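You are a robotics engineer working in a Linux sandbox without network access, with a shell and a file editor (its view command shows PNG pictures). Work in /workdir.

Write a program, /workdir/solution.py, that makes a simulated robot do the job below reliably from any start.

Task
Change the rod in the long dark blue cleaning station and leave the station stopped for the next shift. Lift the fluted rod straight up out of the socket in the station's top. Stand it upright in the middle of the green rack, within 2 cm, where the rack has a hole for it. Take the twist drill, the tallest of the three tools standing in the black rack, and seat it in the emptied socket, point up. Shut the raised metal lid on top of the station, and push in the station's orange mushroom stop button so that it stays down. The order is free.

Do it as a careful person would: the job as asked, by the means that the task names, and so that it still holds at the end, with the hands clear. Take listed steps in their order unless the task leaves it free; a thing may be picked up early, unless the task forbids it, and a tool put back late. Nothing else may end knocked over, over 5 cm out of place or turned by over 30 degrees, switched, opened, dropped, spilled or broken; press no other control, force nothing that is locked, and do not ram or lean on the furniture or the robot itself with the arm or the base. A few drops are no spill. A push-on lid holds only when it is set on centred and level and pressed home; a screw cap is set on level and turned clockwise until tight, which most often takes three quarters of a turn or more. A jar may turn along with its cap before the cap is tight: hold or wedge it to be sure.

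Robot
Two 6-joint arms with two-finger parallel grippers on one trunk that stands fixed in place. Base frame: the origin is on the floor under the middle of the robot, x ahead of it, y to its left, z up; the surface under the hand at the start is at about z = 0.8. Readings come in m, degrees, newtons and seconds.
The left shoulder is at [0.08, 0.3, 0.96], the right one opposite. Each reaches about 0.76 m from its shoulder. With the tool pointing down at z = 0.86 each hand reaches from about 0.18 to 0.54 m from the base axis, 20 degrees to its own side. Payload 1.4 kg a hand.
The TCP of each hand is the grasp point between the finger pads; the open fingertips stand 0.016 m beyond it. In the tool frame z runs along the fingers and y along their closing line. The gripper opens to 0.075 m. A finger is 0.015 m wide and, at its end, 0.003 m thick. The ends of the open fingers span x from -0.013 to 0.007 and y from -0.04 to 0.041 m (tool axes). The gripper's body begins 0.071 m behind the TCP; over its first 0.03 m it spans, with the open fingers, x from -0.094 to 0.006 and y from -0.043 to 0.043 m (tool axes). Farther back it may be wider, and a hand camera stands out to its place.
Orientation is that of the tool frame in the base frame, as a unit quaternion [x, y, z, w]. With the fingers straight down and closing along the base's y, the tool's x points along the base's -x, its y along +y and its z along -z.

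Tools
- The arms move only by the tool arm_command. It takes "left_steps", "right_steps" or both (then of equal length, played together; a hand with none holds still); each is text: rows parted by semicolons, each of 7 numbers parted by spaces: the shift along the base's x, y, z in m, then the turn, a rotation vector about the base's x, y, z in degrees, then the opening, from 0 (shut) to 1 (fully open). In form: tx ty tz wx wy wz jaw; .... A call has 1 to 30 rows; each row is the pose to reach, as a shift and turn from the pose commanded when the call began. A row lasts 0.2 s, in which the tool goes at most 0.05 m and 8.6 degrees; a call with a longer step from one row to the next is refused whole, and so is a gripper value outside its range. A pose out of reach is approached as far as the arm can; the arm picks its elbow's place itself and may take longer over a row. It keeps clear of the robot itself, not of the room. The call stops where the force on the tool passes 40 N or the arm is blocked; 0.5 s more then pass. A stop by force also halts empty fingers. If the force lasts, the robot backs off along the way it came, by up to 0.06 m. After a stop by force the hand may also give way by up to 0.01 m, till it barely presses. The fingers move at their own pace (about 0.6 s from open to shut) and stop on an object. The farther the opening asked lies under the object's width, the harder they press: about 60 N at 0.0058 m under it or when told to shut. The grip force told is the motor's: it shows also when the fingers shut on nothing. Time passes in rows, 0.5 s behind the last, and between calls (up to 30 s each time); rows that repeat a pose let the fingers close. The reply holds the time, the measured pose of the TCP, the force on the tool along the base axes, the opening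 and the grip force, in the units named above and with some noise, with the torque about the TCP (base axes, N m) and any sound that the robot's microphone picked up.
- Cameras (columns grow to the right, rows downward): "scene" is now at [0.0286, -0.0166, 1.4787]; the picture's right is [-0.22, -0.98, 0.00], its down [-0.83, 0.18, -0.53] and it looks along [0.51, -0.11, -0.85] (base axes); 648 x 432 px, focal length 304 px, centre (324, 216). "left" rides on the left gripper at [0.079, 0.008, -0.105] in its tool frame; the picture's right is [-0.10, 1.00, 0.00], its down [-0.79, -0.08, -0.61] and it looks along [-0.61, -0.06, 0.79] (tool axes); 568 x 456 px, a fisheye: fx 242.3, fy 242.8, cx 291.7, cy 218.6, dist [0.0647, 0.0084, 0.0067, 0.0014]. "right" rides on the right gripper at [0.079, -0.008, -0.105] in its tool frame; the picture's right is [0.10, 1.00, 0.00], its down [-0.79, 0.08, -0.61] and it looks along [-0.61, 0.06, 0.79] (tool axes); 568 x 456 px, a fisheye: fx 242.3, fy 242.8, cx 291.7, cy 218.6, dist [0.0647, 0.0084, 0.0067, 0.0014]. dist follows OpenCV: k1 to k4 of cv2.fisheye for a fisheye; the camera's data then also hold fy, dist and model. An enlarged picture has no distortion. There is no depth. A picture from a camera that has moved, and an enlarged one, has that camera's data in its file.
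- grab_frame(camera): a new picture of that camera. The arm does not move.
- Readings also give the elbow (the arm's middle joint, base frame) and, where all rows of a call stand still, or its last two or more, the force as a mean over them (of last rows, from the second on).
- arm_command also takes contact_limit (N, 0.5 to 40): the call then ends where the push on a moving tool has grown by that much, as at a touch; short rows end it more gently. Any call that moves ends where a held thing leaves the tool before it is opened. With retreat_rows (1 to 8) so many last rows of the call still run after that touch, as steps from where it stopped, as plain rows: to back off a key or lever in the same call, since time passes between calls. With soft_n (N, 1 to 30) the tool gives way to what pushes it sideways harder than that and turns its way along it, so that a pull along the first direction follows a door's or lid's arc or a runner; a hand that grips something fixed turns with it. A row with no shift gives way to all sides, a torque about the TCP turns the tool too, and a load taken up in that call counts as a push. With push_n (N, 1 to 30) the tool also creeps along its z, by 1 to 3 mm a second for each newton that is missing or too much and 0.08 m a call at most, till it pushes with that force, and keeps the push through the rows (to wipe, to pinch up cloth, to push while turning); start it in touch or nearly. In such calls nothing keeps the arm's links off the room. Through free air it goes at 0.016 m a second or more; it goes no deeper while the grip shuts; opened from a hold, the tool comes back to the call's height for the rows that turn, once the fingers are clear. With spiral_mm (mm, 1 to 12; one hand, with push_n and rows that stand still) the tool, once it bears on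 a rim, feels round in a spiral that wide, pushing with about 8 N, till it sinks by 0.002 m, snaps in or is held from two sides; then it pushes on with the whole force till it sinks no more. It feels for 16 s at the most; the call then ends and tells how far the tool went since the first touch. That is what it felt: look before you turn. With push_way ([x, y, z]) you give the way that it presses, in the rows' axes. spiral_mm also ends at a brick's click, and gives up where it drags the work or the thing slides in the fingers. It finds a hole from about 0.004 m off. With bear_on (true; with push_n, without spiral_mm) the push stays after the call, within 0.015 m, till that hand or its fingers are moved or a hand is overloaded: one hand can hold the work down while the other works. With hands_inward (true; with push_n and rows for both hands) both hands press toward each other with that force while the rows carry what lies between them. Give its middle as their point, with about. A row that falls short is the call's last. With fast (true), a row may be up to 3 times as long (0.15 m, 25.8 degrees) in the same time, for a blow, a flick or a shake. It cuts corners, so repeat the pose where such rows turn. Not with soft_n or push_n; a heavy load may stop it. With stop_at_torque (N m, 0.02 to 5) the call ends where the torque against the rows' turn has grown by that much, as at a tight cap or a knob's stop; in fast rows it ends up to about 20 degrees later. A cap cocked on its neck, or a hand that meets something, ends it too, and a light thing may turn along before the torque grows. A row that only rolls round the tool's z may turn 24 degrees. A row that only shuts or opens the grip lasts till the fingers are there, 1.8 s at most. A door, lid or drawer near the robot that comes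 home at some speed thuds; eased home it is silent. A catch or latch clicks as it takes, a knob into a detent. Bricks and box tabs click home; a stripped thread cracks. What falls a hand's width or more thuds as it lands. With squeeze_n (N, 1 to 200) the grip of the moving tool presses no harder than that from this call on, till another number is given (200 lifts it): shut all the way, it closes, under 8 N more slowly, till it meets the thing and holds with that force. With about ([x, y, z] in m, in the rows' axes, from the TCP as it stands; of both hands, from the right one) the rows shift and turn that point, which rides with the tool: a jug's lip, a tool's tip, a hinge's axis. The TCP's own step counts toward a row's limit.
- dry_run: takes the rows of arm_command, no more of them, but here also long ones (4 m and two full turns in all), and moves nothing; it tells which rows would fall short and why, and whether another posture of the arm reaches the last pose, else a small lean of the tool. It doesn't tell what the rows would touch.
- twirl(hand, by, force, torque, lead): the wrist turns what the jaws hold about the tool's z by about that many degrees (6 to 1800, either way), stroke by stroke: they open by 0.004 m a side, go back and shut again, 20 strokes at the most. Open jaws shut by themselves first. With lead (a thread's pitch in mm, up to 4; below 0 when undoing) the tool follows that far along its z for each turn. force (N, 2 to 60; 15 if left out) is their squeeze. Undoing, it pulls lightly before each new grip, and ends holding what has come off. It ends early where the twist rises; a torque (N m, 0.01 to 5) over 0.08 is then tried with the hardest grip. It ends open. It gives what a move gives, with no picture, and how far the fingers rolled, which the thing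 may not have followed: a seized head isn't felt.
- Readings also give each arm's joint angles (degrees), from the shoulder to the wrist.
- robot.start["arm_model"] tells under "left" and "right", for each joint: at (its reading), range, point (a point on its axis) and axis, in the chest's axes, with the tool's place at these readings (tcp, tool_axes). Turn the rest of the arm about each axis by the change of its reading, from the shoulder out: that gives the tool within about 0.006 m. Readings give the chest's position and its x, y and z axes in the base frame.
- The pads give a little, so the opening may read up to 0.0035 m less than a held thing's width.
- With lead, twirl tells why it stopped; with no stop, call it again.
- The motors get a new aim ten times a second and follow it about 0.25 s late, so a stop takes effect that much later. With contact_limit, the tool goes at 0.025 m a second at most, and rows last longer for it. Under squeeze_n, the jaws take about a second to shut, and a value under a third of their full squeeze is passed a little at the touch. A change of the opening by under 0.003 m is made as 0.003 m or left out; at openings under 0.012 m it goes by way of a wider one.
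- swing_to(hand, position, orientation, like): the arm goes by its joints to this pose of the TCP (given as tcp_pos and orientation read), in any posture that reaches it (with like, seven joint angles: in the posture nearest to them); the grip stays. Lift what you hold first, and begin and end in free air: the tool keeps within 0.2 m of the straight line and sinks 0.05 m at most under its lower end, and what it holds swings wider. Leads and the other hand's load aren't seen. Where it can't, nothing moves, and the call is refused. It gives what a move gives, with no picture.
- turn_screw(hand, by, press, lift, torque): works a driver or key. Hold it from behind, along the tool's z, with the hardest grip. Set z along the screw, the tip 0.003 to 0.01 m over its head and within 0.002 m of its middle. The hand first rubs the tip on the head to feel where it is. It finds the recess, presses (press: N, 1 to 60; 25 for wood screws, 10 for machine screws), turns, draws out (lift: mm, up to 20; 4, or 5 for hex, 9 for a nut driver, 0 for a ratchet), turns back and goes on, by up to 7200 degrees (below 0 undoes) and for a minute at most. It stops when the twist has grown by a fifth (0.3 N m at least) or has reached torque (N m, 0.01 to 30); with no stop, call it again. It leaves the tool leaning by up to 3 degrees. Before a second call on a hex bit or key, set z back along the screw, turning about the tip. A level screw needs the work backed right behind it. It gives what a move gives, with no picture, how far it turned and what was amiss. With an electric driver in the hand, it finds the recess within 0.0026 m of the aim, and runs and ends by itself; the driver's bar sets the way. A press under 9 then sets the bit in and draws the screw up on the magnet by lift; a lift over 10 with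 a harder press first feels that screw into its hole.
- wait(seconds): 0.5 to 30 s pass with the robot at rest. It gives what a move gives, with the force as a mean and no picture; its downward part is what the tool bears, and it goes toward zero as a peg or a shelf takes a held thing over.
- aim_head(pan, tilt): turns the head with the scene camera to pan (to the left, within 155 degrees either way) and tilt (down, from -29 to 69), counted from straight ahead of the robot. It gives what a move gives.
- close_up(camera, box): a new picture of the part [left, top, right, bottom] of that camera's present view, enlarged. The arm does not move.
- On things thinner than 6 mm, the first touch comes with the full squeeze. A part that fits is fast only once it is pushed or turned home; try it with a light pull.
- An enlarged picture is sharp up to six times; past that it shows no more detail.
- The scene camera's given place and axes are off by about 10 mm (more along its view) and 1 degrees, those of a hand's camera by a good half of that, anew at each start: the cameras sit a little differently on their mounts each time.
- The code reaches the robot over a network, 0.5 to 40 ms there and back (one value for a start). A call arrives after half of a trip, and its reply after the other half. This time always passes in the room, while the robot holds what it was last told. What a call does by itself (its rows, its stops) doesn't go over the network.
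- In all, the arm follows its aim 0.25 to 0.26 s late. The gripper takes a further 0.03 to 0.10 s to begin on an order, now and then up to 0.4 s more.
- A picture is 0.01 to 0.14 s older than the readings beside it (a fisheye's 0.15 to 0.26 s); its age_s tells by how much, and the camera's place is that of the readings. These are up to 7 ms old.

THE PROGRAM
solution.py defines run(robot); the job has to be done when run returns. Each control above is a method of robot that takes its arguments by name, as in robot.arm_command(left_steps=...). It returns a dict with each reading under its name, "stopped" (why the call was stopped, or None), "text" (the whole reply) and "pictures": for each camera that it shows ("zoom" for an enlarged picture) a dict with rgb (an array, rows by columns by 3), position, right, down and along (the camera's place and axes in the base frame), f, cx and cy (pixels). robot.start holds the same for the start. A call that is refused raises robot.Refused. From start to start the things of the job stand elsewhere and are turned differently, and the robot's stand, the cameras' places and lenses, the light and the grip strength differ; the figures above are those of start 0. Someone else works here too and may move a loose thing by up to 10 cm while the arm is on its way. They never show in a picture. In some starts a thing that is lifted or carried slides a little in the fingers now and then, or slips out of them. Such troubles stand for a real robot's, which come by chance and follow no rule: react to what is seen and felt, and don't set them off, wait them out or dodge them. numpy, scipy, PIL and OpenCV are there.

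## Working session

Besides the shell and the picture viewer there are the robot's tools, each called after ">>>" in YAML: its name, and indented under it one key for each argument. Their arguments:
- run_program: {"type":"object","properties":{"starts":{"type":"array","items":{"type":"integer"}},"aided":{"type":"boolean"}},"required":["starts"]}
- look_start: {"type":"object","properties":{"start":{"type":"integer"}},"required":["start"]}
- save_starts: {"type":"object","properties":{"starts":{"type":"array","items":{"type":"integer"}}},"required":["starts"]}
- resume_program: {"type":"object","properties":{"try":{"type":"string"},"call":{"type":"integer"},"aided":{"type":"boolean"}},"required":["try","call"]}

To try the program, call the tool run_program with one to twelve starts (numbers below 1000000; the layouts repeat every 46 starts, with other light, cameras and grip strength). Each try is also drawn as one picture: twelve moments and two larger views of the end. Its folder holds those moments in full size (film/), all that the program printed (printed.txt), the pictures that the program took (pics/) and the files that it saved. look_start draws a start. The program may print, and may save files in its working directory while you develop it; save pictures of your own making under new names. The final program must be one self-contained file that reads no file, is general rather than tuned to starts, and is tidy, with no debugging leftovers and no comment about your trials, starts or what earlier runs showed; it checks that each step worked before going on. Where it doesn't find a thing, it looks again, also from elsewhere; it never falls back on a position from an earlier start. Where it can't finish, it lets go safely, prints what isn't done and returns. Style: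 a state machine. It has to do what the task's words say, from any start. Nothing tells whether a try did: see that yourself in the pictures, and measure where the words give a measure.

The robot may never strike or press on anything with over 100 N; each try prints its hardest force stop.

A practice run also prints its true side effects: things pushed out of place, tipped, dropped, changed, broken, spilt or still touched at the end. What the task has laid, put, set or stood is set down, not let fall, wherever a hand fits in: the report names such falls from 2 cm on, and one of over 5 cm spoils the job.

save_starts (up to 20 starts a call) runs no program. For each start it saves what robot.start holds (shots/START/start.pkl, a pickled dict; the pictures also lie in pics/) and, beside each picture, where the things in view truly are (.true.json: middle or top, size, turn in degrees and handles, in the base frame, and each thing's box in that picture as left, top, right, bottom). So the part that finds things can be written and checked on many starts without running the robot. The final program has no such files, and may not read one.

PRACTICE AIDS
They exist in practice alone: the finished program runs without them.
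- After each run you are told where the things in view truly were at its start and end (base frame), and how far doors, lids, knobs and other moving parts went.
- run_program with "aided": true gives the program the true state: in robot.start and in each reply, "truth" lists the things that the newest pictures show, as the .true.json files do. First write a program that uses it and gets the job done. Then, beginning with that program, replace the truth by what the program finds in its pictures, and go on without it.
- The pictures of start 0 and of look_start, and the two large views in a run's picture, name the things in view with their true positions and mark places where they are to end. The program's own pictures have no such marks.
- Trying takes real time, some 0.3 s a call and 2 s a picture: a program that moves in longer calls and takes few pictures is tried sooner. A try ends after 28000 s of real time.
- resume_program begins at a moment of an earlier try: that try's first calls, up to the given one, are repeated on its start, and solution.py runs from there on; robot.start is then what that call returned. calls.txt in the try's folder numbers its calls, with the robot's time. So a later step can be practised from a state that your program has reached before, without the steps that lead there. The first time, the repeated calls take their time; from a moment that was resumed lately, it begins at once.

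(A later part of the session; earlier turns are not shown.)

```bash
cd /workdir; wc -l src/*.py; cat src/p5_job.py
```

```text
  215 src/p1_core.py
  503 src/p2_vision.py
  261 src/p3_arm.py
  146 src/p4_plan.py
  731 src/p5_job.py
 1856 total
class Job:
    """The state machine. Each state is a method that checks its own work and gives the next state."""

    def __init__(self, robot):
        self.rig = Rig(robot)
        self.arms = [Arm(self.rig, 'left'), Arm(self.rig, 'right')]
        self.worker = None
        self.green, self.black, self.socket = Rack('green rack', 3, True), Rack('black rack', 4, False), Socket()
        self.button = None
        self.rod, self.drill = Piece('rod', 0.1), Piece('drill', 0.089)
        self.piece, self.held = None, None
        self.before, self.ways, self.fluted, self.misses = None, [], 0.0, []
        self.agenda = [self.begin, self.survey, self.press_button, self.inspect, self.shut_lid,
                       self.choose_rod, self.choose_drill, self.finish]
        self.done, self.failures, self.steps = set(), collections.Counter(), 0

    # ---- getting about ----

    def nearer(self, point):
        return self.arms[int(point[1] < 0)]

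    def blocks(self, but=None):
        """What the hands must keep clear of, but for the tool in one hole."""
        found = [block(Frame([0, 0, 0]), [0, -2, 0], [2, 2, TABLE + 0.016]),
                 block(Frame([0, 0, 0]), [-1, -0.45, 0], [0.17, 0.45, 0.89]),
                 block(self.button, [-0.025, -0.05, 0], [0.15, 0.05, CAP_HEIGHT])]
        if 'lid' not in self.done:
            found.append(block(self.socket.frame, [-0.02, -0.07, 0], [0.065, -0.02, 0.145]))
        for holder in (self.green, self.black, self.socket):
            found.append(block(holder.frame, [*holder.low, -0.1], [*holder.high, 0]))
            found += [block(Hole(holder, index).mouth(), [-ROD_RADIUS, -ROD_RADIUS, 0], [ROD_RADIUS, ROD_RADIUS, height])
                      for index, height in holder.tools.items()
                      if Hole(holder, index) != but]
        return found

    def ground(self, point):
        """The height of the surface under a point."""
        for holder in (self.socket, self.green, self.black):
            local = holder.frame.local(point)[:2]
            if (holder.low < local).all() and (local < holder.high).all():
                return holder.frame(np.r_[local, 0])[2]
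        return (self.green.frame.origin[2] + self.black.frame.origin[2]) / 2 + TABLE - RACK_TOP

    def balls(self, arm):
        """The balls that cover a hand and what it holds."""
        if not self.held or arm is not self.worker:
            return HAND_BALLS
        return np.vstack([HAND_BALLS, np.c_[self.held(np.linspace(0, self.piece.length * UP, 6)), np.full(6, 0.008)]])

    def travel(self, arm, goal):
        """Takes an arm to these joint angles over the things on the bench, by the shortest way that is clear."""
        if not arm.aim_known:
            arm.anchor(arm.aim)
        start, blocks, balls = arm.joints(), self.blocks(), self.balls(arm)
        if abs(start[0]) > 1.3 and start[1] < -0.3:
            arm.swing(folded(goal[0]))
            start = arm.joints()

        def gap(stops):
            return min(clearance(arm.tool(a + (b - a) * part), blocks, balls)
                       for a, b in zip([start] + stops, stops) for part in np.linspace(0, 1, 16))

        enough = min(0.035, *(clearance(arm.tool(q), blocks, balls) - 0.002 for q in (start, goal)))
        ways = [[goal]] + [[raised(start, by), raised(goal, by), goal] for by in (12, 25)]
        arm.swing(*max(ways, key=lambda stops: min(gap(stops), enough)))

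    def park(self, arm):
        if abs(arm.joints()[0]) < 1.3:
            self.travel(arm, folded(arm.joints()[0]))
        arm.swing(folded(1.4 * arm.side))

    def view_from(self, arm, point, stands):
        """Goes to the first stand (heading, pitch, way back, height) that the arm reaches with ease."""
        for heading, pitch, back, height in stands:
            tool = Frame(point - back * level(heading) + height * UP, facing(heading, pitch))
            if arm.leeway(tool) > 4:
                return self.travel(arm, arm.reach(tool))
        raise Trouble(f'the {arm.name} hand cannot get a view of {np.round(point, 2)}')

    def withdraw(self):
        """Lifts each hand that is near something straight off it."""
        for arm in self.arms:
            for _ in range(8):
                if not self.button or clearance(arm.tool(), self.blocks(), self.balls(arm)) > 0.025:
                    break
                with contextlib.suppress(Trouble):
                    arm.line(arm.lifted(0.015), step=0.004)

    # ---- looking ----

    def search(self, rack):
        """Finds a rack with the head, sweeping the bench."""
        for tilt_by, x in ((0, 0.36), (6, 0.45), (-6, 0.28)):
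            for y in sorted((0.0, 0.3, -0.3, 0.6, -0.6), key=lambda y: abs(y - rack.frame.origin[1])):
                near = Frame([x, y, RACK_TOP], rack.frame.axes)
                view = self.rig.head(np.degrees(np.arctan2(y, x)), min(62 - 25 * abs(y) + tilt_by, 68))
                view = self.rig.picture('scene', view.box(near(circle(16) * 0.24), 120))
                frame = rack.find(view, near, 0.26, 0.15, FROM_HEAD)
                if frame:
                    view = self.rig.picture('scene', self.rig.picture('scene').box(frame(rack.holes * 2.4), 110))
                    frame = rack.refine(view, frame, (0.004, 0.004, 0.01), FROM_HEAD)
                if frame:
                    rack.frame, rack.overview = frame, (view, frame)
                    return
        raise Trouble(f'the {rack.name} was not found')

    def sight_rack(self, rack):
        """Looks at a rack from above with the hand's camera. Gives the picture and the rack's frame in it."""
        arm = self.worker
        for attempt, back in enumerate((0.03, 0.1, 0.03, 0.06)):
            if attempt == 2:
                self.park(arm)
                self.search(rack)
            middle = rack.frame.origin
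            heading = bearing(arm.side, middle) + (0, 20, -20)[self.failures.total() % 3]
            self.view_from(arm, middle, [(heading, pitch, back + more, 0.145 + back / 2) for pitch, more in (
                (62, 0.01), (70, 0), (80, 0), (90, 0), (52, 0.05), (44, 0.09), (36, 0.15))])
            frame = rack.find(arm.look(), rack.frame, 0.19, 0.4, LOOSE)
            if frame:
                view = arm.look(frame(rack.holes * 1.5) + np.array([0, 0.08])[:, None, None] * UP)
                frame = rack.refine(view, frame, (0.003, 0.003, 0.006), LOOSE, whole=True)
            if frame:
                print('DBG sighted', rack.name, np.round(1000 * (frame.origin - rack.frame.origin)))
                rack.frame = frame
                return view, frame
        raise Trouble(f'the {rack.name} is not where it was seen')

    def sight_station(self, arm, near, finder, size):
        """Finds the socket's ring or the button's disc with the hand's camera."""
        heading = bearing(arm.side, near.origin)
        for aside, height in ((0.035, 0.14), (-0.035, 0.12), (0.0, 0.16)):
            self.view_from(arm, near.origin + arm.side * aside * level(heading + 90),
                           [(heading, pitch, back, height) for back in (0.11, 0.14, 0.17) for pitch in (35, 28)])
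            first = finder(arm.look(near(circle(8) * 0.1)), near, 0.08, LOOSE)
            frame = first and finder(arm.look(first(circle(8) * size)), first, 0.01, LOOSE)
            if frame and np.linalg.norm(frame.origin - first.origin) < 0.009:
                return frame
        raise Trouble('a part of the station is not where it was expected')

    def scan(self):
        """Looks at the whole bench with the head, with both arms out of the way."""
        for arm in self.arms:
            self.park(arm)
        middle = Frame([0.59, self.socket.frame.origin[1] - 0.1, TABLE]) if self.before is None else self.before.frame
        wide = self.rig.head(np.degrees(np.arctan2(middle.origin[1], 0.55)), 52)
        corners = np.array([[x, y, 0] for x in (-0.21, 0.21) for y in (-0.19, 0.19)])
        tiles = [wide.box(middle(corners + [x, y, 0]), 100) for x in (-0.2, 0.2) for y in (-0.36, 0, 0.36)]
        return Scan([self.rig.picture('scene', box) for box in tiles], middle, (0.4, 0.54))

    def sight(self, holder):
        if holder is self.socket:
            holder.frame = self.sight_station(self.worker, self.button * Frame(BUTTON_TO_SOCKET), holder.find, 0.03)
        else:
            self.sight_rack(holder)

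    def track(self, holder, must=True):
        """Follows the socket or a rack from close by. Gives the picture, or None if it was not made out."""
        near = holder.frame
        around = near(holder.holes[:, None] + circle(8) * 0.022)
        view = self.worker.look(np.vstack([*around, near(0.02 * UP)]))
        for reach in ((0.004, 0.007, 0.003), (0.014, 0.012, 0.012), (0.028, 0.02, 0.028))[:2 + must]:
            frame = holder.refine(view, near, reach, TIGHT if holder is self.socket else LOOSE)
            if frame:
                holder.frame = frame
                return view
        if must:
            raise Trouble(f'the {holder.name} was lost from view')
        return None

    # ---- handling rods ----

    def holding(self):
        return 0.005 < self.worker.width() < 0.013

    def check_hold(self):
        if not self.holding():
            raise Trouble('the fingers hold nothing')

    def plan_grasp(self, hole):
        """The heading and the grasp for the piece in a hole, such that it can be set into its goal as well."""
        arm, piece, blocks, plans = self.worker, self.piece, self.blocks(hole), []
        for pitch, ahead in itertools.product(np.arange(25, 12, -2.5), (0.0, 0.005)):
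            held = grasp(piece.length, pitch, ahead)
            (here, heading), (there, _) = (h.best_heading(arm, held, blocks) for h in (hole, piece.goal))
            plans.append((min(here, there, 8) + 0.1 * pitch - 300 * ahead, heading, held))
        _, heading, held = max(plans, key=lambda plan: plan[0])
        print('DBG plan', np.round([p[0] for p in plans], 1), round(heading - bearing(arm.side, hole.mouth().origin)))
        return heading, held

    def take(self, hole):
        """Lifts the piece straight out of a hole."""
        arm, depth = self.worker, hole.holder.depth
        arm.grip(hole.holder.opening)
        for _ in range(2):
            heading, held = self.plan_grasp(hole)
            self.travel(arm, arm.reach(hole.hover(arm, held, heading, 0.055)))
            over = max(0.016, self.piece.length - depth + 0.018 - held.local(np.zeros(3))[2])
            arm.arrive(hole.hover(arm, held, heading, over, over - 0.014))
            self.track(hole.holder)
            if arm.leeway(hole.pose(held, heading, 0.006)) > 4:
                break
        arm.line(hole.pose(held, heading, 0.0), step=0.008)
        arm.steer(held, hole.mouth(heading) * Frame(-0.008 * UP))
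        self.track(hole.holder, must=False)
        bottom = hole.mouth(heading) * Frame(-depth * UP)
        for gain in GAINS:
            arm.steer(held, bottom, gain)
            foot = bottom.inverse() * arm.tool() * held
            print('DBG pick', np.round(1000 * foot.origin, 1), np.round(np.degrees(foot.up[:2]), 1))
            if np.abs(foot.origin / [0.0025, 0.002, 0.003]).max() < 1 and np.abs(foot.up[:2]).max() < 0.035:
                break
        arm.grip(0.0)
        if not self.holding():
            arm.grip(hole.holder.opening)
            raise Trouble(f'the fingers missed the {self.piece.name}')
        found = arm.tool().inverse() * bottom
        self.held = Frame(found.origin * [1, 0, 1], align(held.up, unit(found.up * [1, 0, 1])) @ held.axes)
        print('DBG held', arm.width(), np.round(1000 * found.origin, 1), np.round(found.up, 3))
        hole.holder.tools.pop(hole.index, None)
        arm.bear(ROD_WEIGHT)
        for _ in range(6):
            height = self.foot(hole, heading).origin[2]
            print('DBG lift', np.round(1000 * self.foot(hole, heading).origin, 1))
            if height > 0.003:
                break
            arm.line(arm.tool().shifted(min(0.008 - height, 0.012) * hole.mouth().up), step=0.004)
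        arm.line(hole.hover(arm, self.held, heading, 0.06))
        self.check_hold()

    def foot(self, hole, heading):
        """The frame of the held rod's foot, as seen from a hole's mouth."""
        return hole.mouth(heading).inverse() * self.worker.tool() * self.held

    def look_at_foot(self, slides):
        """A close picture of where the held rod's foot may be, with the camera's place in the tool frame."""
        arm = self.worker
        view = arm.look((arm.tool() * self.held)(np.outer([-max(slides) - 0.012, 0.018 - min(slides)], UP)))
        return view.carried(arm.tool().inverse())

    def measure_held(self, views, slides, swing):
        """Tells how the rod now sits in the fingers, trying how far it may have slid. Its foot may have swung so far."""
        feet = [Silhouette(views, self.held, -slide - 0.011, -slide + 0.016).foot() for slide in slides]
        feet = [(score - 30 * np.linalg.norm(place), place) for score, place in feet
                if score and np.linalg.norm(place[:2]) < swing]
        print('DBG slid', [(round(s, 2), np.round(1000 * p, 1).tolist()) for s, p in feet])
        if feet:
            _, place = max(feet, key=lambda foot: foot[0])
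            up = unit(self.held.local(np.zeros(3))[2] * UP - place)
            self.held = self.held * Frame(place, align(UP, up))
        return bool(feet)

    def come_over(self, hole):
        """Brings the held rod over a hole and measures how it has slid in the fingers. Gives the heading."""
        arm = self.worker
        for measured in range(3):
            planned = self.held
            score, heading = hole.best_heading(arm, planned, self.blocks())
            print('DBG put', round(score, 1), round(heading - bearing(arm.side, hole.mouth().origin)))
            if measured and score < -8:
                raise Trouble(f'the {hole.holder.name} is out of reach with this grasp')
            self.travel(arm, arm.reach(hole.hover(arm, planned, heading, 0.065) * Frame([0, 0.014, 0])))
            views = [self.look_at_foot(SLIDES)]
            for height, aside in ((0.055, -0.014), (0.045, 0.0)):
                arm.line(hole.hover(arm, planned, heading, height) * Frame([0, aside, 0]), step=0.012)
                views.append(self.look_at_foot(SLIDES))
            self.measure_held(views, SLIDES, 0.03)
            arm.arrive(hole.hover(arm, self.held, heading, 0.022, 0.012), step=0.01)
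            self.check_hold()
            self.track(hole.holder)
            if (self.measure_held([self.look_at_foot(SLIDES)], SLIDES, 0.014)
                    and self.held.up @ planned.up > np.cos(0.07) and score > -8):
                break
            arm.line(arm.lifted(0.03))
        return heading

    def find_mouth(self, hole, heading, aim):
< truncated lines 284-424 >
...f'the {self.piece.name} was not made out where it lies')
        return ends, fluted

    def plan_lay(self):
        """The tool's pose for laying the held piece on the bare table, such that it can then be taken by the right end."""
        arm, setter, length, blocks = self.worker, self.nearer(self.socket.frame.origin), self.piece.length, self.blocks()
        room = self.before.room(self.socket.frame([*self.socket.low, 0])[0] - 0.02)
        final, plans = grasp(length, 16, shallow(16)), []
        spots = np.argwhere(room[::24, ::24] > 0.04) * 24
        for spot, heading in itertools.product(spots, range(0, 360, 20)):
            cells = spot + np.outer([-0.5, 0.5], level(heading)[:2]) * length / Scan.cell
            free = ndimage.map_coordinates(room, cells.T, order=0).min()
            middle = self.before.places[tuple(spot)] + self.head_error()
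            middle[2] = self.ground(middle) + ROD_RADIUS
            ends = middle + np.outer([-0.5, 0.5], level(heading)) * length
            if free < 0.032 or setter.leeway(lying(*ends) * final.inverse()) < -40:
                continue
            again = ease(setter, lying(*ends) * final.inverse(), blocks, 0.036)
            for rise in np.arange(-3, 4) * 0.015:
                tool = lying(*(ends + np.outer(np.maximum([rise, -rise], 0), UP))) * self.held.inverse()
                score = ease(arm, tool, blocks, 0.02)
                plans.append((score + 3 * min(score, 0) + again - 80 * abs(rise) + 100 * min(free, 0.08), tool))
        if not plans:
            raise Trouble('there is no room on the table')
        score, tool = max(plans, key=lambda plan: plan[0])
        print('DBG lay', round(score, 1), np.round((tool * self.held)([[0, 0, 0], [0, 0, length]]), 3).tolist(), np.round(np.degrees(solve(arm.side, tool)[0])))
        return tool

    def let_go(self):
        """Lowers the held piece onto what is under it, and opens the fingers."""
        arm = self.worker
        lowest = arm.tool()(np.vstack([self.held(np.outer([0, self.piece.length], UP)), TIP]))
        drop = min(point[2] - ROD_RADIUS - self.ground(point) for point in lowest)
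        down = arm.tool().shifted(-drop * UP)
        arm.line(down.shifted(min(drop, 0.012) * UP), step=0.012)
        arm.line(down.shifted(-0.006 * UP), step=0.004)
        arm.bear(0.0)
        arm.grip(0.016)
        self.held = None
        arm.grip(0.03)
        arm.line(arm.lifted(0.05), step=0.008)

    # ---- the states ----

    def next_part(self):
        self.failures.clear()
        self.steps = 0
        return self.agenda.pop(0)

    def begin(self):
        for arm in self.arms:
            arm.grip(FULL_OPENING)
            arm.swing(arm.joints() + np.radians([0, -12, -10, 5, 0, 0]))
            arm.anchor(np.radians([40 * arm.side, -20, 100, -15, 0, 0]))
            arm.find_camera()
            arm.swing(folded(1.4 * arm.side))
        return self.next_part

    def survey(self):
        for pan, tilt in ((0, 48), (-25, 45), (25, 45), (-50, 40), (0, 30)):
            view = self.rig.head(pan, tilt)
            button = find_button(view, Frame([0.7, 0, STATION_TOP]), (0.3, 0.8), FROM_HEAD)
            if button:
                break
        else:
            raise Trouble('the stop button was not found')
        place = view.meet(view.project(button.origin), Frame(STATION_TOP * UP)) + STATION_TOP * UP
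        self.button = Frame(place, spin(2, station_turn(view, place)))
        self.socket.frame = self.button * Frame(BUTTON_TO_SOCKET)
        self.socket.tools[0] = self.rod.length - self.socket.depth
        for rack, beside in ((self.green, 0.05), (self.black, -0.15)):
            rack.frame = Frame([0.35, self.socket.frame.origin[1] + beside, RACK_TOP])
            self.search(rack)
        self.worker = self.nearer(self.socket.frame.origin)
        return self.next_part

    def press_button(self):
        arm = self.nearer(self.button.origin)
        arm.grip(0.0)
        disc = arm.learn(self.sight_station(arm, self.button, find_button, 0.065), STATION_TOP)
        heading = bearing(arm.side, disc.origin)

        def over(height):
            return Frame(disc(height * UP), facing(heading, pitch)) * Frame(-TIP)

        for pitch in (40, 35, 30, 25, 20, 15):
            if arm.leeway(over(0.06)) > 8:
                break
        arm.line(over(CAP_HEIGHT + 0.025))
        view = arm.look(disc(circle(8) * 0.06))
        disc = find_button(view, disc, 0.01, LOOSE) or disc
        print('DBG cap before', cap_height(view, disc), pitch)
        self.rig.sounds.clear()
        arm.line(over(CAP_HEIGHT - 0.002), step=0.006)
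        for force in range(4 + 3 * self.failures.total(), 21, 2):
            if arm.bear(-force, TIP, rows=4) or self.rig.heard('click'):
                break
        print('DBG force', force, self.rig.sounds, disc.local(arm.tool()(TIP)))
        arm.bear(0.0, rows=4)
        arm.swing(arm.reach(over(CAP_HEIGHT + 0.025)))
        view = arm.look(disc(circle(8) * 0.06))
        disc = find_button(view, disc, 0.01, LOOSE)
        down = self.rig.heard('click') or (disc and cap_height(view, disc) < CAP_HEIGHT - 0.7 * CAP_TRAVEL)
        print('DBG cap after', disc and cap_height(view, disc))
        arm.line(arm.tool().shifted(0.04 * UP - 0.1 * level(heading)))
        if not down:
            raise Trouble('the stop button did not stay down')
        self.done.add('button')
        if arm is not self.worker:
            self.park(arm)
        return self.next_part

    def inspect(self):
        """Tells what stands in the racks, and which tool is the drill."""
        if self.failures['inspect']:
            self.park(self.worker)
        for rack in (self.green, self.black):
            if self.failures['inspect']:
                self.search(rack)
            close = self.sight_rack(rack)
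            rack.measure_tools([rack.overview, close])
            rack.frame = self.worker.learn(rack.frame, RACK_TOP)
            print('DBG tools', rack.name, {k: round(float(v), 3) for k, v in rack.tools.items()})
        heights = sorted(self.black.tools.values())
        if len(heights) != 3 and self.failures['inspect'] < 2:
            raise Trouble('the three tools in the black rack were not told apart')
        if len(heights) < 2 or heights[-1] - heights[-2] < 0.007:
            raise Trouble('no tool in the black rack is plainly the tallest')
        self.drill.home = Hole(self.black, max(self.black.tools, key=self.black.tools.get))
        return self.next_part

    def shut_lid(self):
        arm = self.worker
        arm.grip(0.0)
        self.sight(self.socket)
        self.socket.frame = arm.learn(self.socket.frame, STATION_TOP)

        def at(x, y, z):
            """The fingertips at a place by the socket, or as near as the arm is long."""
            place = self.socket.frame([x, y, z])
            tool = Frame(place, facing(bearing(arm.side, place), 8)) * Frame(-TIP)
            return tool * Frame(min(arm.spare(tool) - 0.002, 0) * UP)

        arm.line(at(-0.09, -0.005, 0.085))
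        self.rig.sounds.clear()
        arm.line(at(-0.04, -0.005, 0.106))
        arm.line(at(-0.002, -0.012, 0.106), step=0.01)
        for y, z in ((-0.065, 0.1), (-0.095, 0.088), (-0.11, 0.08), (-0.12, 0.072), (-0.13, 0.066)):
            arm.line(at(-0.002, y, z), step=0.008)
            print('DBG lid', y, self.rig.sounds)
            if self.rig.heard('click'):
                break
        arm.line(at(-0.06, -0.06, 0.11))
        if not self.rig.heard('click'):
            raise Trouble('the lid did not fall shut')
        self.done.add('lid')
        return self.next_part

    def choose_rod(self):
        self.piece = self.rod
        self.rod.hole = self.rod.home = Hole(self.socket, 0)
        self.rod.goal = Hole(self.green, 4)
        self.before = self.scan()
        return self.take_piece

    def choose_drill(self):
        if 'rod' not in self.done or not self.drill.home:
            return self.next_part
        self.piece = self.drill
        self.drill.hole, self.drill.goal = self.drill.home, Hole(self.socket, 0)
        self.worker, self.before = self.nearer(self.socket.frame.origin), self.scan()
        self.sight(self.black)
        return self.take_piece

    def take_piece(self):
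        self.take(self.piece.hole)
        return self.set_piece

    def set_piece(self):
        goal = self.piece.goal
        if goal.holder is not self.socket or self.failures:
            self.sight(goal.holder)
        self.piece.hole = goal
        self.put(goal)
        return self.find_piece

    def put_back(self):
        """Returns the piece to where it came from, for a fresh grasp."""
        self.sight(self.piece.home.holder)
        self.piece.hole = self.piece.home
        self.put(self.piece.home)
        return self.find_piece

    def find_piece(self):
        """Looks whether the piece stands where it was last worked at, or in a hole nearby."""
        piece, last = self.piece, self.piece.hole
        holder = last.holder
        holder.tools[last.index] = piece.length - holder.depth
        self.sight(holder)
        del holder.tools[last.index]
        free = [Hole(holder, index) for index in range(len(holder.holes)) if index not in holder.tools]
        for hole in sorted(free, key=lambda hole: hole != last):
            if self.stands_in(hole):
                piece.hole, holder.tools[hole.index] = hole, piece.length - holder.depth
                if hole != piece.goal:
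                    return self.take_piece
                self.done.add(piece.name)
                return self.next_part
        return self.seek_piece

    def seek_piece(self):
        """Looks with the head where the piece has got to."""
        self.worker = self.nearer(self.socket.frame.origin)
        scan, error = self.scan(), self.head_error()
        wide, sightings = self.rig.picture('scene'), []
        for ends in scan.new_bars(self.before):
            eye, rays = scan.eye + error, ends - scan.eye
            ways = self.ways_to_lie(eye, rays)
            print('DBG new', np.round(ends, 3).tolist(), len(ways), self.is_standing_tool(eye, rays))
            if ways and not self.is_standing_tool(eye, rays):
                view = self.rig.picture('scene', wide.box(ends[:, None] + circle(8) * 0.03, 70))
                score, _, fluted = fit_bar(view.carried(Frame(error)), ways[0][1], 0.008)
                tried = sum(np.linalg.norm(place - ways[0][1].mean(0)) < 0.015 for place in self.misses)
                print('DBG ways', round(score, 3), round(fluted, 2), tried, [(round(1000 * d), np.round(e, 3).tolist()) for d, e in ways[:2]])
                sightings.append((score - 4 * ways[0][0] - 0.06 * tried, ways, fluted))
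        if not sightings:
            raise Trouble(f'the {self.piece.name} was not found on the bench')
        _, self.ways, self.fluted = max(sightings, key=lambda sighting: sighting[0])
        return self.fetch_piece

    def fetch_piece(self):
        """Picks the piece up from where it lies."""
        ways, fluted = self.ways, self.fluted
        self.misses.append(ways[0][1].mean(0))
        plan = self.plan_fetch(ways[0][1][::1 if fluted > 0 else -1], self.arms)
        arm = self.worker = plan.arm
        for rise, reach in ((0.08, 0.04), (0.04, 0.02)):
            ends, more = self.sight_bar(plan, ways, rise, reach)
            ways, fluted = [(0.0, ends)], fluted + more / 2
            plan = self.plan_fetch(ends[::1 if fluted > 0 else -1], [arm])
        arm.grip(plan.opening)
        self.travel(arm, arm.reach(arm.drawn_in(plan.tool.shifted(0.04 * UP))))
        arm.arrive(arm.drawn_in(plan.tool.shifted(0.018 * UP)), step=0.008)
        arm.line(plan.tool.shifted(-0.01 * UP), step=0.004)
        for _ in range(2):
            print('DBG touch', np.round(1000 * (arm.tool().origin - plan.tool.origin), 1))
            if arm.tool().origin[2] > plan.tool.origin[2] - 0.003:
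                arm.lower(0.008)
        print('DBG touch', np.round(1000 * (arm.tool().origin - plan.tool.origin), 1))
        if arm.tool().origin[2] < plan.tool.origin[2] + 0.01:
            arm.shut_slowly()
        print('DBG pinch', arm.width(), np.round(1000 * (arm.tool().origin - plan.tool.origin), 1))
        if not self.holding():
            arm.swing(arm.reach(arm.lifted(0.02)))
            raise Trouble(f'the fingers missed the {self.piece.name}')
        self.held, arm.load, arm.bearer = plan.held, ROD_WEIGHT, np.zeros(3)
        self.misses.clear()
        arm.swing(arm.reach(arm.lifted(0.015)))
        arm.line(arm.lifted(0.06), step=0.012)
        self.check_hold()
        return self.set_piece if plan.final else self.lay_piece

    def lay_piece(self):
        """Lays the piece on the table, for a fresh grasp."""
        arm = self.worker
        if self.failures['lay_piece'] < 2:
            tool = self.plan_lay()
            self.travel(arm, arm.reach(arm.drawn_in(tool.shifted(0.05 * UP))))
            arm.arrive(tool.shifted(0.025 * UP), step=0.01)
        self.let_go()
        return self.seek_piece

    def finish(self):
        for arm in self.arms:
            self.park(arm)
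        return None

    def after_trouble(self, state):
        """The state to go on with: the same once more, a way round the trouble, or the next part of the job."""
        self.failures[state.__name__] += 1
        if self.held and not self.holding():
            self.held, self.worker.load = None, 0.0
        self.withdraw()
        if state in (self.begin, self.survey, self.finish):
            return state if self.failures.total() < 3 else None
        if state in (self.press_button, self.inspect, self.shut_lid, self.choose_drill):
            return state if self.failures.total() < 4 else self.next_part
        if self.held and state in (self.take_piece, self.set_piece):
            return self.put_back if state == self.set_piece and self.failures['set_piece'] % 2 == 0 else self.set_piece
        if self.held:
            return self.lay_piece
        return self.seek_piece if state in (self.fetch_piece, self.lay_piece) else self.find_piece

    def step(self, state):
        """Runs a state and gives the next one. A part of the job that takes too many is given up."""
        self.steps += 1
        if self.steps > (44 if self.held else 36):
            return self.next_part()
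        try:
            return state()
        except Trouble as trouble:
            print(f'{state.__name__}: {trouble}')
            return self.after_trouble(state)


def run(robot):
    job = Job(robot)
    state = job.next_part
    while state:
        print('DBG state', state.__name__)
        state = job.step(state)
    for part, left in (('button', 'the stop button is not pressed'), ('lid', 'the lid is not shut'),
                       ('rod', 'the rod is not in the green rack'), ('drill', 'the drill is not in the socket')):
        if part not in job.done:
            print(f'Not done: {left}.')
```

```bash
cd /workdir; cat src/p4_plan.py; cat dev/ed.py; cat dev/t7.py
```

```text
ROD_WEIGHT = 1.0
GAINS = (1.0, 1.0, 0.7, 0.5, 0.5, 0.5, 0.5)
SLIDES = (0.0, 0.011, 0.022, 0.033, -0.011)
AIMS = np.array([-0.7, -0.7, -2.0, 0.3, -3.2, 1.5, -1.3, -0.7]) / 1000
SWAY = np.radians(1.0)
TIP = FINGERTIPS.mean(0)

# Balls (x, y, z, radius in the tool frame) that cover the camera, its stalk, the gripper and the fingers.
HAND_BALLS = np.array([[0.085, 0, -0.113, 0.015], [0.06, 0, -0.11, 0.012], [0.035, 0, -0.11, 0.012],
                       *([-0.005, y, -0.085, 0.02] for y in (-0.045, -0.015, 0.015, 0.045)),
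                       *([x, y, -0.086, 0.018] for x in (-0.045, -0.078) for y in (-0.025, 0.0, 0.025)),
                       *([-0.005, y, -0.045, 0.014] for y in (-0.025, 0.025)),
                       *([-0.002, y, z, 0.009] for y in (-0.015, 0.015) for z in (-0.018, 0.007)),
                       [-0.044, 0, -0.13, 0.05], [-0.044, 0, -0.19, 0.04]])


def pinch(pitch, ahead, height):
    """The frame of a rod's foot in the tool frame, when fingers of this pitch hold it so high and ahead of the TCP."""
    axes = facing(0, pitch).T
    return Frame(ahead * UP - height * axes[:, 2], axes)


def grasp(length, pitch, ahead):
    """The pinch for working at holes: so far below the rod's top as leaves the camera room over the bench."""
    hang = -pinch(pitch, ahead, 0.0).local(HAND_BALLS[0, :3])[2]
    return pinch(pitch, ahead, np.clip(hang + 0.0255, 0.06, length - 0.012))


def lying(foot, tip):
    """The frame of a rod that lies or leans: at its foot, with z along it and x downward."""
    along = unit(tip - foot)
    aside = unit(np.cross(UP, along))
    return Frame(foot, np.array([np.cross(aside, along), aside, along]).T)


def shallow(pitch):
    """How far ahead of the TCP the fingers meet a rod that lies on what their tips touch."""
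    return TIP[2] + (0.007 * abs(np.sin(np.radians(pitch))) - ROD_RADIUS) / np.cos(np.radians(pitch))


def ease(arm, tool, blocks, opening):
    """How easily an arm holds a pose with the fingertips on the ground: under zero where it gets tight."""
    room = arm.leeway(tool) - 2
    if room < -6:
        return room
    fingers = np.array([[0, y * (opening + 0.004), z, 0.006] for y in (-0.5, 0.5) for z in (-0.02, -0.005, 0.01)])
    return min(room, 10, 1000 * clearance(tool, blocks, HAND_BALLS[HAND_BALLS[:, 2] < -0.03]),
               1000 * clearance(tool.shifted(0.026 * UP), blocks, fingers))


def headed(frame, heading):
    """The frame with the same place and up, and its x along a heading."""
    return Frame(frame.origin, align(UP, frame.up) @ spin(2, np.radians(heading)))


def folded(swivel):
    return np.r_[swivel, np.radians([-20, 115, 50, 0, 0])]


def raised(q, degrees):
    """Joint angles with the hand lifted: by the elbow as long as that stays well bent, else by the shoulder."""
    lift = np.radians(degrees)
    elbow = np.clip(q[2] - np.radians(42), 0, lift)
    shoulder = 0.9 * lift - 0.6 * elbow
    return np.clip(q + [0, -shoulder, -elbow, shoulder + elbow - lift / 2, 0, 0], JOINT_LOW + 0.08, JOINT_HIGH - 0.08)


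def block(frame, low, high):
    return frame, np.array(low), np.array(high)


def clearance(tool, blocks, balls=HAND_BALLS):
    """The least distance from the balls on the tool to the blocks."""
    centres = tool(balls[:, :3])
    gaps = [np.linalg.norm(np.maximum(np.maximum(low - frame.local(centres), frame.local(centres) - high), 0), axis=1)
            for frame, low, high in blocks]
    return (np.min(gaps, 0) - balls[:, 3]).min()


@dataclasses.dataclass
class Hole:
    """One hole of a rack, or the socket."""

    holder: object
    index: int

    def mouth(self, heading=0.0):
        frame = self.holder.frame
        return headed(Frame(frame(self.holder.holes[self.index]), frame.axes), heading)

    def pose(self, held, heading, height, back=0.0):
        """The tool's pose with a held rod's foot at a height over the mouth."""
        return self.mouth(heading) * Frame([-back, 0, height]) * held.inverse()

    def hover(self, arm, held, heading, height, lowest=None):
        """The tool's pose over the hole, drawn back as far as the arm's length asks.

        Given a lowest height, it also goes back and down till the camera has the hole in view.
        """
        rim = self.mouth()(circle(8) * self.holder.rim)
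        for back in np.arange(0, 0.06, 0.003):
            tool = self.pose(held, heading, height if lowest is None else max(height - 0.6 * back, lowest), back)
            if arm.spare(tool) > UNUSED_REACH and (lowest is None or arm.would_see(tool, rim)):
                break
        return tool

    def best_heading(self, arm, held, blocks):
        """The best heading for working a rod at this hole, after its score: under zero where it gets tight."""
        best = (-np.inf, 0.0)
        others = [self.holder.frame(self.holder.holes[index]) for index in self.holder.tools if index != self.index]
        for heading in bearing(arm.side, self.mouth().origin) + np.arange(-125, 126, 2.5):
            tools = [self.pose(held, heading, height) for height in (0.006, -self.holder.depth)]
            room = min(arm.leeway(tool) for tool in tools) - 2
            if room < -12:
                best = max(best, (room, heading))
                continue
            tools.append(self.hover(arm, held, heading, 0.022, 0.012))
            gap = min(clearance(tool, blocks) for tool in tools)
            score = min(room, 1000 * gap, 10) + min(gap, 0.04) * 50 - abs(solve(arm.side, tools[0])[0][4])
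            for ahead, beside, _ in map(self.mouth(heading).local, others):
                score -= max(0.0, 1 - abs(beside) / 0.022) * (8 if ahead < 0 else 3)
            best = max(best, (score, heading))
        return best


@dataclasses.dataclass
class Piece:
    """A rod that has to go from its home into another hole. Its hole is the one where it was last worked at."""

    name: str
    length: float
    home: Hole = None
    goal: Hole = None
    hole: Hole = None


@dataclasses.dataclass
class Fetch:
    """A way to pick up a lying rod. It is final if the rod can go into its hole in this grasp."""

    score: float
    arm: Arm
    tool: Frame
    held: Frame
    opening: float
    final: bool
def sub(path,a,b,new):
    path='/workdir/src/'+path;s=open(path).read();assert s.count(a)==1,(a,s.count(a));i=s.index(a);j=s.index(b,i) if b else len(s)
    open(path,'w').write(s[:i]+new+s[j:])
def rep(path,a,b):
    path='/workdir/src/'+path;s=open(path).read();assert s.count(a)==1,(a,s.count(a));open(path,'w').write(s.replace(a,b))
C,V,A,L,J='p1_core.py','p2_vision.py','p3_arm.py','p4_plan.py','p5_job.py'
from walk import *
eye=np.array([0.02,0.02,1.479])
X,Y=np.meshgrid(np.arange(.19,.66,.01),np.arange(0,.85,.01),indexing='ij');P=np.stack([X,Y,0*X+.82],-1)
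def hidden(q):
    T,pl,_=chain(1,q);segs=[(pl[0]-[0,0,.08],pl[0],.05),(pl[1],pl[2],.055),(pl[2],pl[3],.055),(pl[3],pl[4],.05),(pl[4],T.origin,.05)]
    d=unit(P-eye);h=np.zeros(X.shape,bool)
    for a,b,r in segs:
        for p in np.linspace(a,b,12):h|=np.linalg.norm(np.cross(p-eye,d),axis=-1)<r
    return h,T,pl
for q in ([80,-20,115,50],[80,0,100,65],[90,0,100,65],[95,5,95,70],[100,10,90,70],[105,10,90,70],[110,15,85,70]):
    h,T,pl=hidden(np.radians(q+[0,0]))
    print(q,h.sum(),'max x',X[h].max() if h.any() else None,'min y',Y[h].min() if h.any() else None,np.round(T.origin,2),np.round(pl[3],2),np.round(T(HAND_BALLS[0,:3]),2))
```

```bash
cd /workdir; sed -n 280,430p src/p5_job.py
```

```text
            mouth = hole.mouth(heading)
            descent = jacobian(arm.side, arm.joints(), mouth.origin)[:3] @ arm.dip() @ mouth.axes
            arm.steer(self.held, mouth * Frame(aim - (0.005 if step else 0.009) * descent), gain)
            self.check_hold()
            self.track(hole.holder)
            if not step:
                self.measure_held([self.look_at_foot(SLIDES[:2])], SLIDES[:2], 0.011)
            foot = self.foot(hole, heading)
            height = foot.origin[2]
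            off = foot.origin + max(height, 0) * descent - aim
            print('DBG seek', np.round(1000 * off[:2], 1), np.round(1000 * height, 1), np.round(np.degrees(foot.up[:2]), 1))
            if height < -0.0025 or (np.linalg.norm(off[:2]) < 0.001 and height < 0.01 and np.abs(foot.up[:2]).max() < 0.05):
                break
        above = arm.aim
        for push in (0.0035, 0.004, 0.006, 0.007):
            arm.lower(np.clip(height, 0, 0.012) + push, SWAY * (height < 0.0005))
            self.track(hole.holder, must=False)
            before, (*off, height) = height, self.foot(hole, heading).origin
            print('DBG down', np.round(1000 * self.foot(hole, heading).origin, 1))
            if height < -0.003:
                return True
            if (np.abs(off - aim[:2]) > [0.003, 0.0025]).any() or height > max(before - 0.001, 0.003):
                break
        arm.approach(above)
        return False

    def sink(self, hole, heading):
        """Takes the rod's foot down to the bottom of the hole that it is in."""
        arm, stalls, before = self.worker, 0, np.inf
        arm.lower(np.clip(self.foot(hole, heading).origin[2] + 0.009, 0, 0.005))
        while True:
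            left = hole.holder.depth + self.foot(hole, heading).origin[2]
            stalls, before = stalls + (left > before - 0.0015), left
            print('DBG seat', np.round(1000 * self.foot(hole, heading).origin, 1))
            if left < 0.002 or stalls > 1:
                break
            arm.line(arm.tool().shifted(-min(left, 0.005) * hole.mouth().up), step=0.004)
        arm.bear(-2.0)
        left = hole.holder.depth + self.foot(hole, heading).origin[2]
        print('DBG pushed', np.round(1000 * self.foot(hole, heading).origin, 1))
        arm.bear(0.0)
        if left > 0.009:
            raise Trouble(f'the {self.piece.name} does not go down in the {hole.holder.name}')

    def put(self, hole):
        """Sets the held piece down to the bottom of a hole, lets go and lifts the hand off it."""
        arm = self.worker
        arm.bear(ROD_WEIGHT, rows=1)
        heading = self.come_over(hole)
        if not any(self.find_mouth(hole, heading, np.array([beyond, 0, 0])) for beyond in AIMS):
            raise Trouble(f'the hole of the {hole.holder.name} was not found')
        self.sink(hole, heading)
        arm.grip(hole.holder.opening)
        held, self.held = self.held, None
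        hole.holder.tools[hole.index] = self.piece.length - hole.holder.depth
        arm.swing(arm.reach(arm.lifted(0.02)))
        arm.line(hole.hover(arm, held, heading, 0.055))

    def stands_in(self, hole):
        mouth = hole.mouth()
        view = self.worker.look(mouth([[0, 0, 0], [0, 0, 0.02]]))
        return Silhouette([view], mouth, 0.003, 0.016).stands()

    # ---- picking up a rod that has fallen ----

    def head_error(self):
        """The shift from where the head sees the racks to where the working hand sees them."""
        return np.mean([rack.frame.origin - rack.overview[1].origin for rack in (self.green, self.black)], 0)

    def ways_to_lie(self, eye, rays):
        """The ends of the piece for each way in which it could lie or lean with them on two rays, the likeliest first."""
        ways = []
        floors = [self.ground(point) for point in (np.zeros(3), self.green.frame.origin, self.socket.frame.origin)]
        for floor, rise in itertools.product(floors, np.arange(-8, 9) * 0.12 * self.piece.length):
            heights = floor + ROD_RADIUS + np.maximum([rise, -rise], 0)
            ends = eye + rays * ((heights - eye[2]) / rays[:, 2])[:, None]
            middle, length = ends.mean(0), np.linalg.norm(ends[1] - ends[0])
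            rests = ends[heights.argmin()] if rise else middle
            doubt = abs(length - self.piece.length - 0.003) + 0.006 * (rise != 0)
            if abs(self.ground(rests) - floor) < 0.015 and self.ground(middle) < middle[2] + 0.004:
                ways.append((doubt, middle + (ends - middle) * self.piece.length / length))
        ways.sort(key=lambda way: way[0])
        return [way for way in ways if way[0] < ways[0][0] + 0.014][:6]

    def is_standing_tool(self, eye, rays):
        """Whether two rays both pass by one of the tools that are known to stand in the holes."""
        for holder in (self.green, self.black, self.socket):
            for index, height in holder.tools.items():
                axis = Hole(holder, index).mouth()(np.linspace(0, height * UP, 8)) - eye
                if np.linalg.norm(np.cross(axis[:, None], unit(rays)), axis=-1).min(0).max() < 0.014:
                    return True
        return False

    def plan_fetch(self, ends, arms):
        """The best way to pick up the piece that lies from foot to tip."""
        length, blocks, setter = self.piece.length, self.blocks(), self.nearer(self.socket.frame.origin)
        slope = abs(ends[0, 2] - ends[1, 2]) / length
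        widest = 15 + 150 * slope ** 4
        flip = Frame(length * UP, spin(0, np.pi))
        holds = [(pinch(pitch, shallow(pitch), height) * end, -abs(height / length - 0.5) * 4 + pitch / 40, False)
                 for pitch in (20, 0, -15, -30, -45, -55, -62, -70) for end in (Frame(np.zeros(3)), flip)
                 for height in np.linspace(0.018, length - 0.018, 5)]
        for pitch in (25, 20, 16, 12.5) if slope < 0.08 and setter in arms else ():
            held = grasp(length, pitch, shallow(pitch))
            there = self.piece.goal.best_heading(setter, held, blocks)[0]
            holds += [(held, 5 + min(there, 8) / 2, True)] if there > -2 else []
        plans = []
        for held, worth, final in holds:
            grip = lying(*ends)(held.local(TIP)[2] * UP)
            for arm, askew, roll in itertools.product([setter] if final else arms, (0, 12, -12, 24, -24, 38, -38),
                                                      np.linspace(-widest, widest, 3 + 2 * int(5 * slope))):
                bar = lying(*(grip + (ends - grip) @ spin(2, np.radians(askew)).T))
                tool = bar * Frame(np.zeros(3), spin(2, np.radians(roll))) * held.inverse()
                opening = 0.036 + 0.03 * np.tan(np.radians(abs(askew)))
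                score = ease(arm, tool, blocks, opening)
                score += 3 * min(score, 0) + worth - 3 * abs(roll) / widest - 4 * (arm is not setter)
                score -= abs(askew) / 8 / max(-tool.up[2], 0.2) ** 2
                plans.append(Fetch(score, arm, tool, held, opening, final and self.ground(grip) > grip[2] - 0.01))
        plan = max(plans, key=lambda plan: plan.score)
        print('DBG fetch', round(plan.score, 1), plan.arm.name, plan.final, np.round(plan.tool.origin, 3), np.round(plan.held.origin * 1000),
              np.round(plan.held.up, 2), round(plan.opening, 3), np.round(np.degrees(solve(plan.arm.side, plan.tool)[0])))
        if plan.score < -40:
            raise Trouble(f'the {self.piece.name} lies out of reach')
        return plan

    def sight_bar(self, plan, ways, rise, reach):
        """Looks at the lying piece from over a planned grasp. Gives its ends, and how fluted the second one is."""
        arm = plan.arm
        rise = max(rise, rise + 0.04 + ways[0][1][:, 2].max() - plan.tool(HAND_BALLS[0, :3])[2])
        self.travel(arm, arm.reach(arm.drawn_in(plan.tool.shifted(rise * UP))))
        arm.grip(FULL_OPENING)
        view = arm.look(np.vstack([ends[:, None] + circle(8) * (reach + 0.01) for _, ends in ways]))
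        fits = [(doubt, *fit_bar(view, ends, reach)) for doubt, ends in ways]
        print('DBG bars', [(round(1000 * d), round(float(s), 3), round(1000 * (e[1, 2] - e[0, 2])), round(float(f), 2)) for d, s, e, f in fits])
        _, score, ends, fluted = max(fits, key=lambda fit: fit[1] - 3 * fit[0])
        print('DBG bar', np.round(ends, 3).tolist())
        if score < 0.16:
            raise Trouble(f'the {self.piece.name} was not made out where it lies')
        return ends, fluted

    def plan_lay(self):
        """The tool's pose for laying the held piece on the bare table, such that it can then be taken by the right end."""
        arm, setter, length, blocks = self.worker, self.nearer(self.socket.frame.origin), self.piece.length, self.blocks()
        room = self.before.room(self.socket.frame([*self.socket.low, 0])[0] - 0.02)
        final, plans = grasp(length, 16, shallow(16)), []
        spots = np.argwhere(room[::24, ::24] > 0.04) * 24
        for spot, heading in itertools.product(spots, range(0, 360, 20)):
            cells = spot + np.outer([-0.5, 0.5], level(heading)[:2]) * length / Scan.cell
            free = ndimage.map_coordinates(room, cells.T, order=0).min()
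            middle = self.before.places[tuple(spot)] + self.head_error()
            middle[2] = self.ground(middle) + ROD_RADIUS
```

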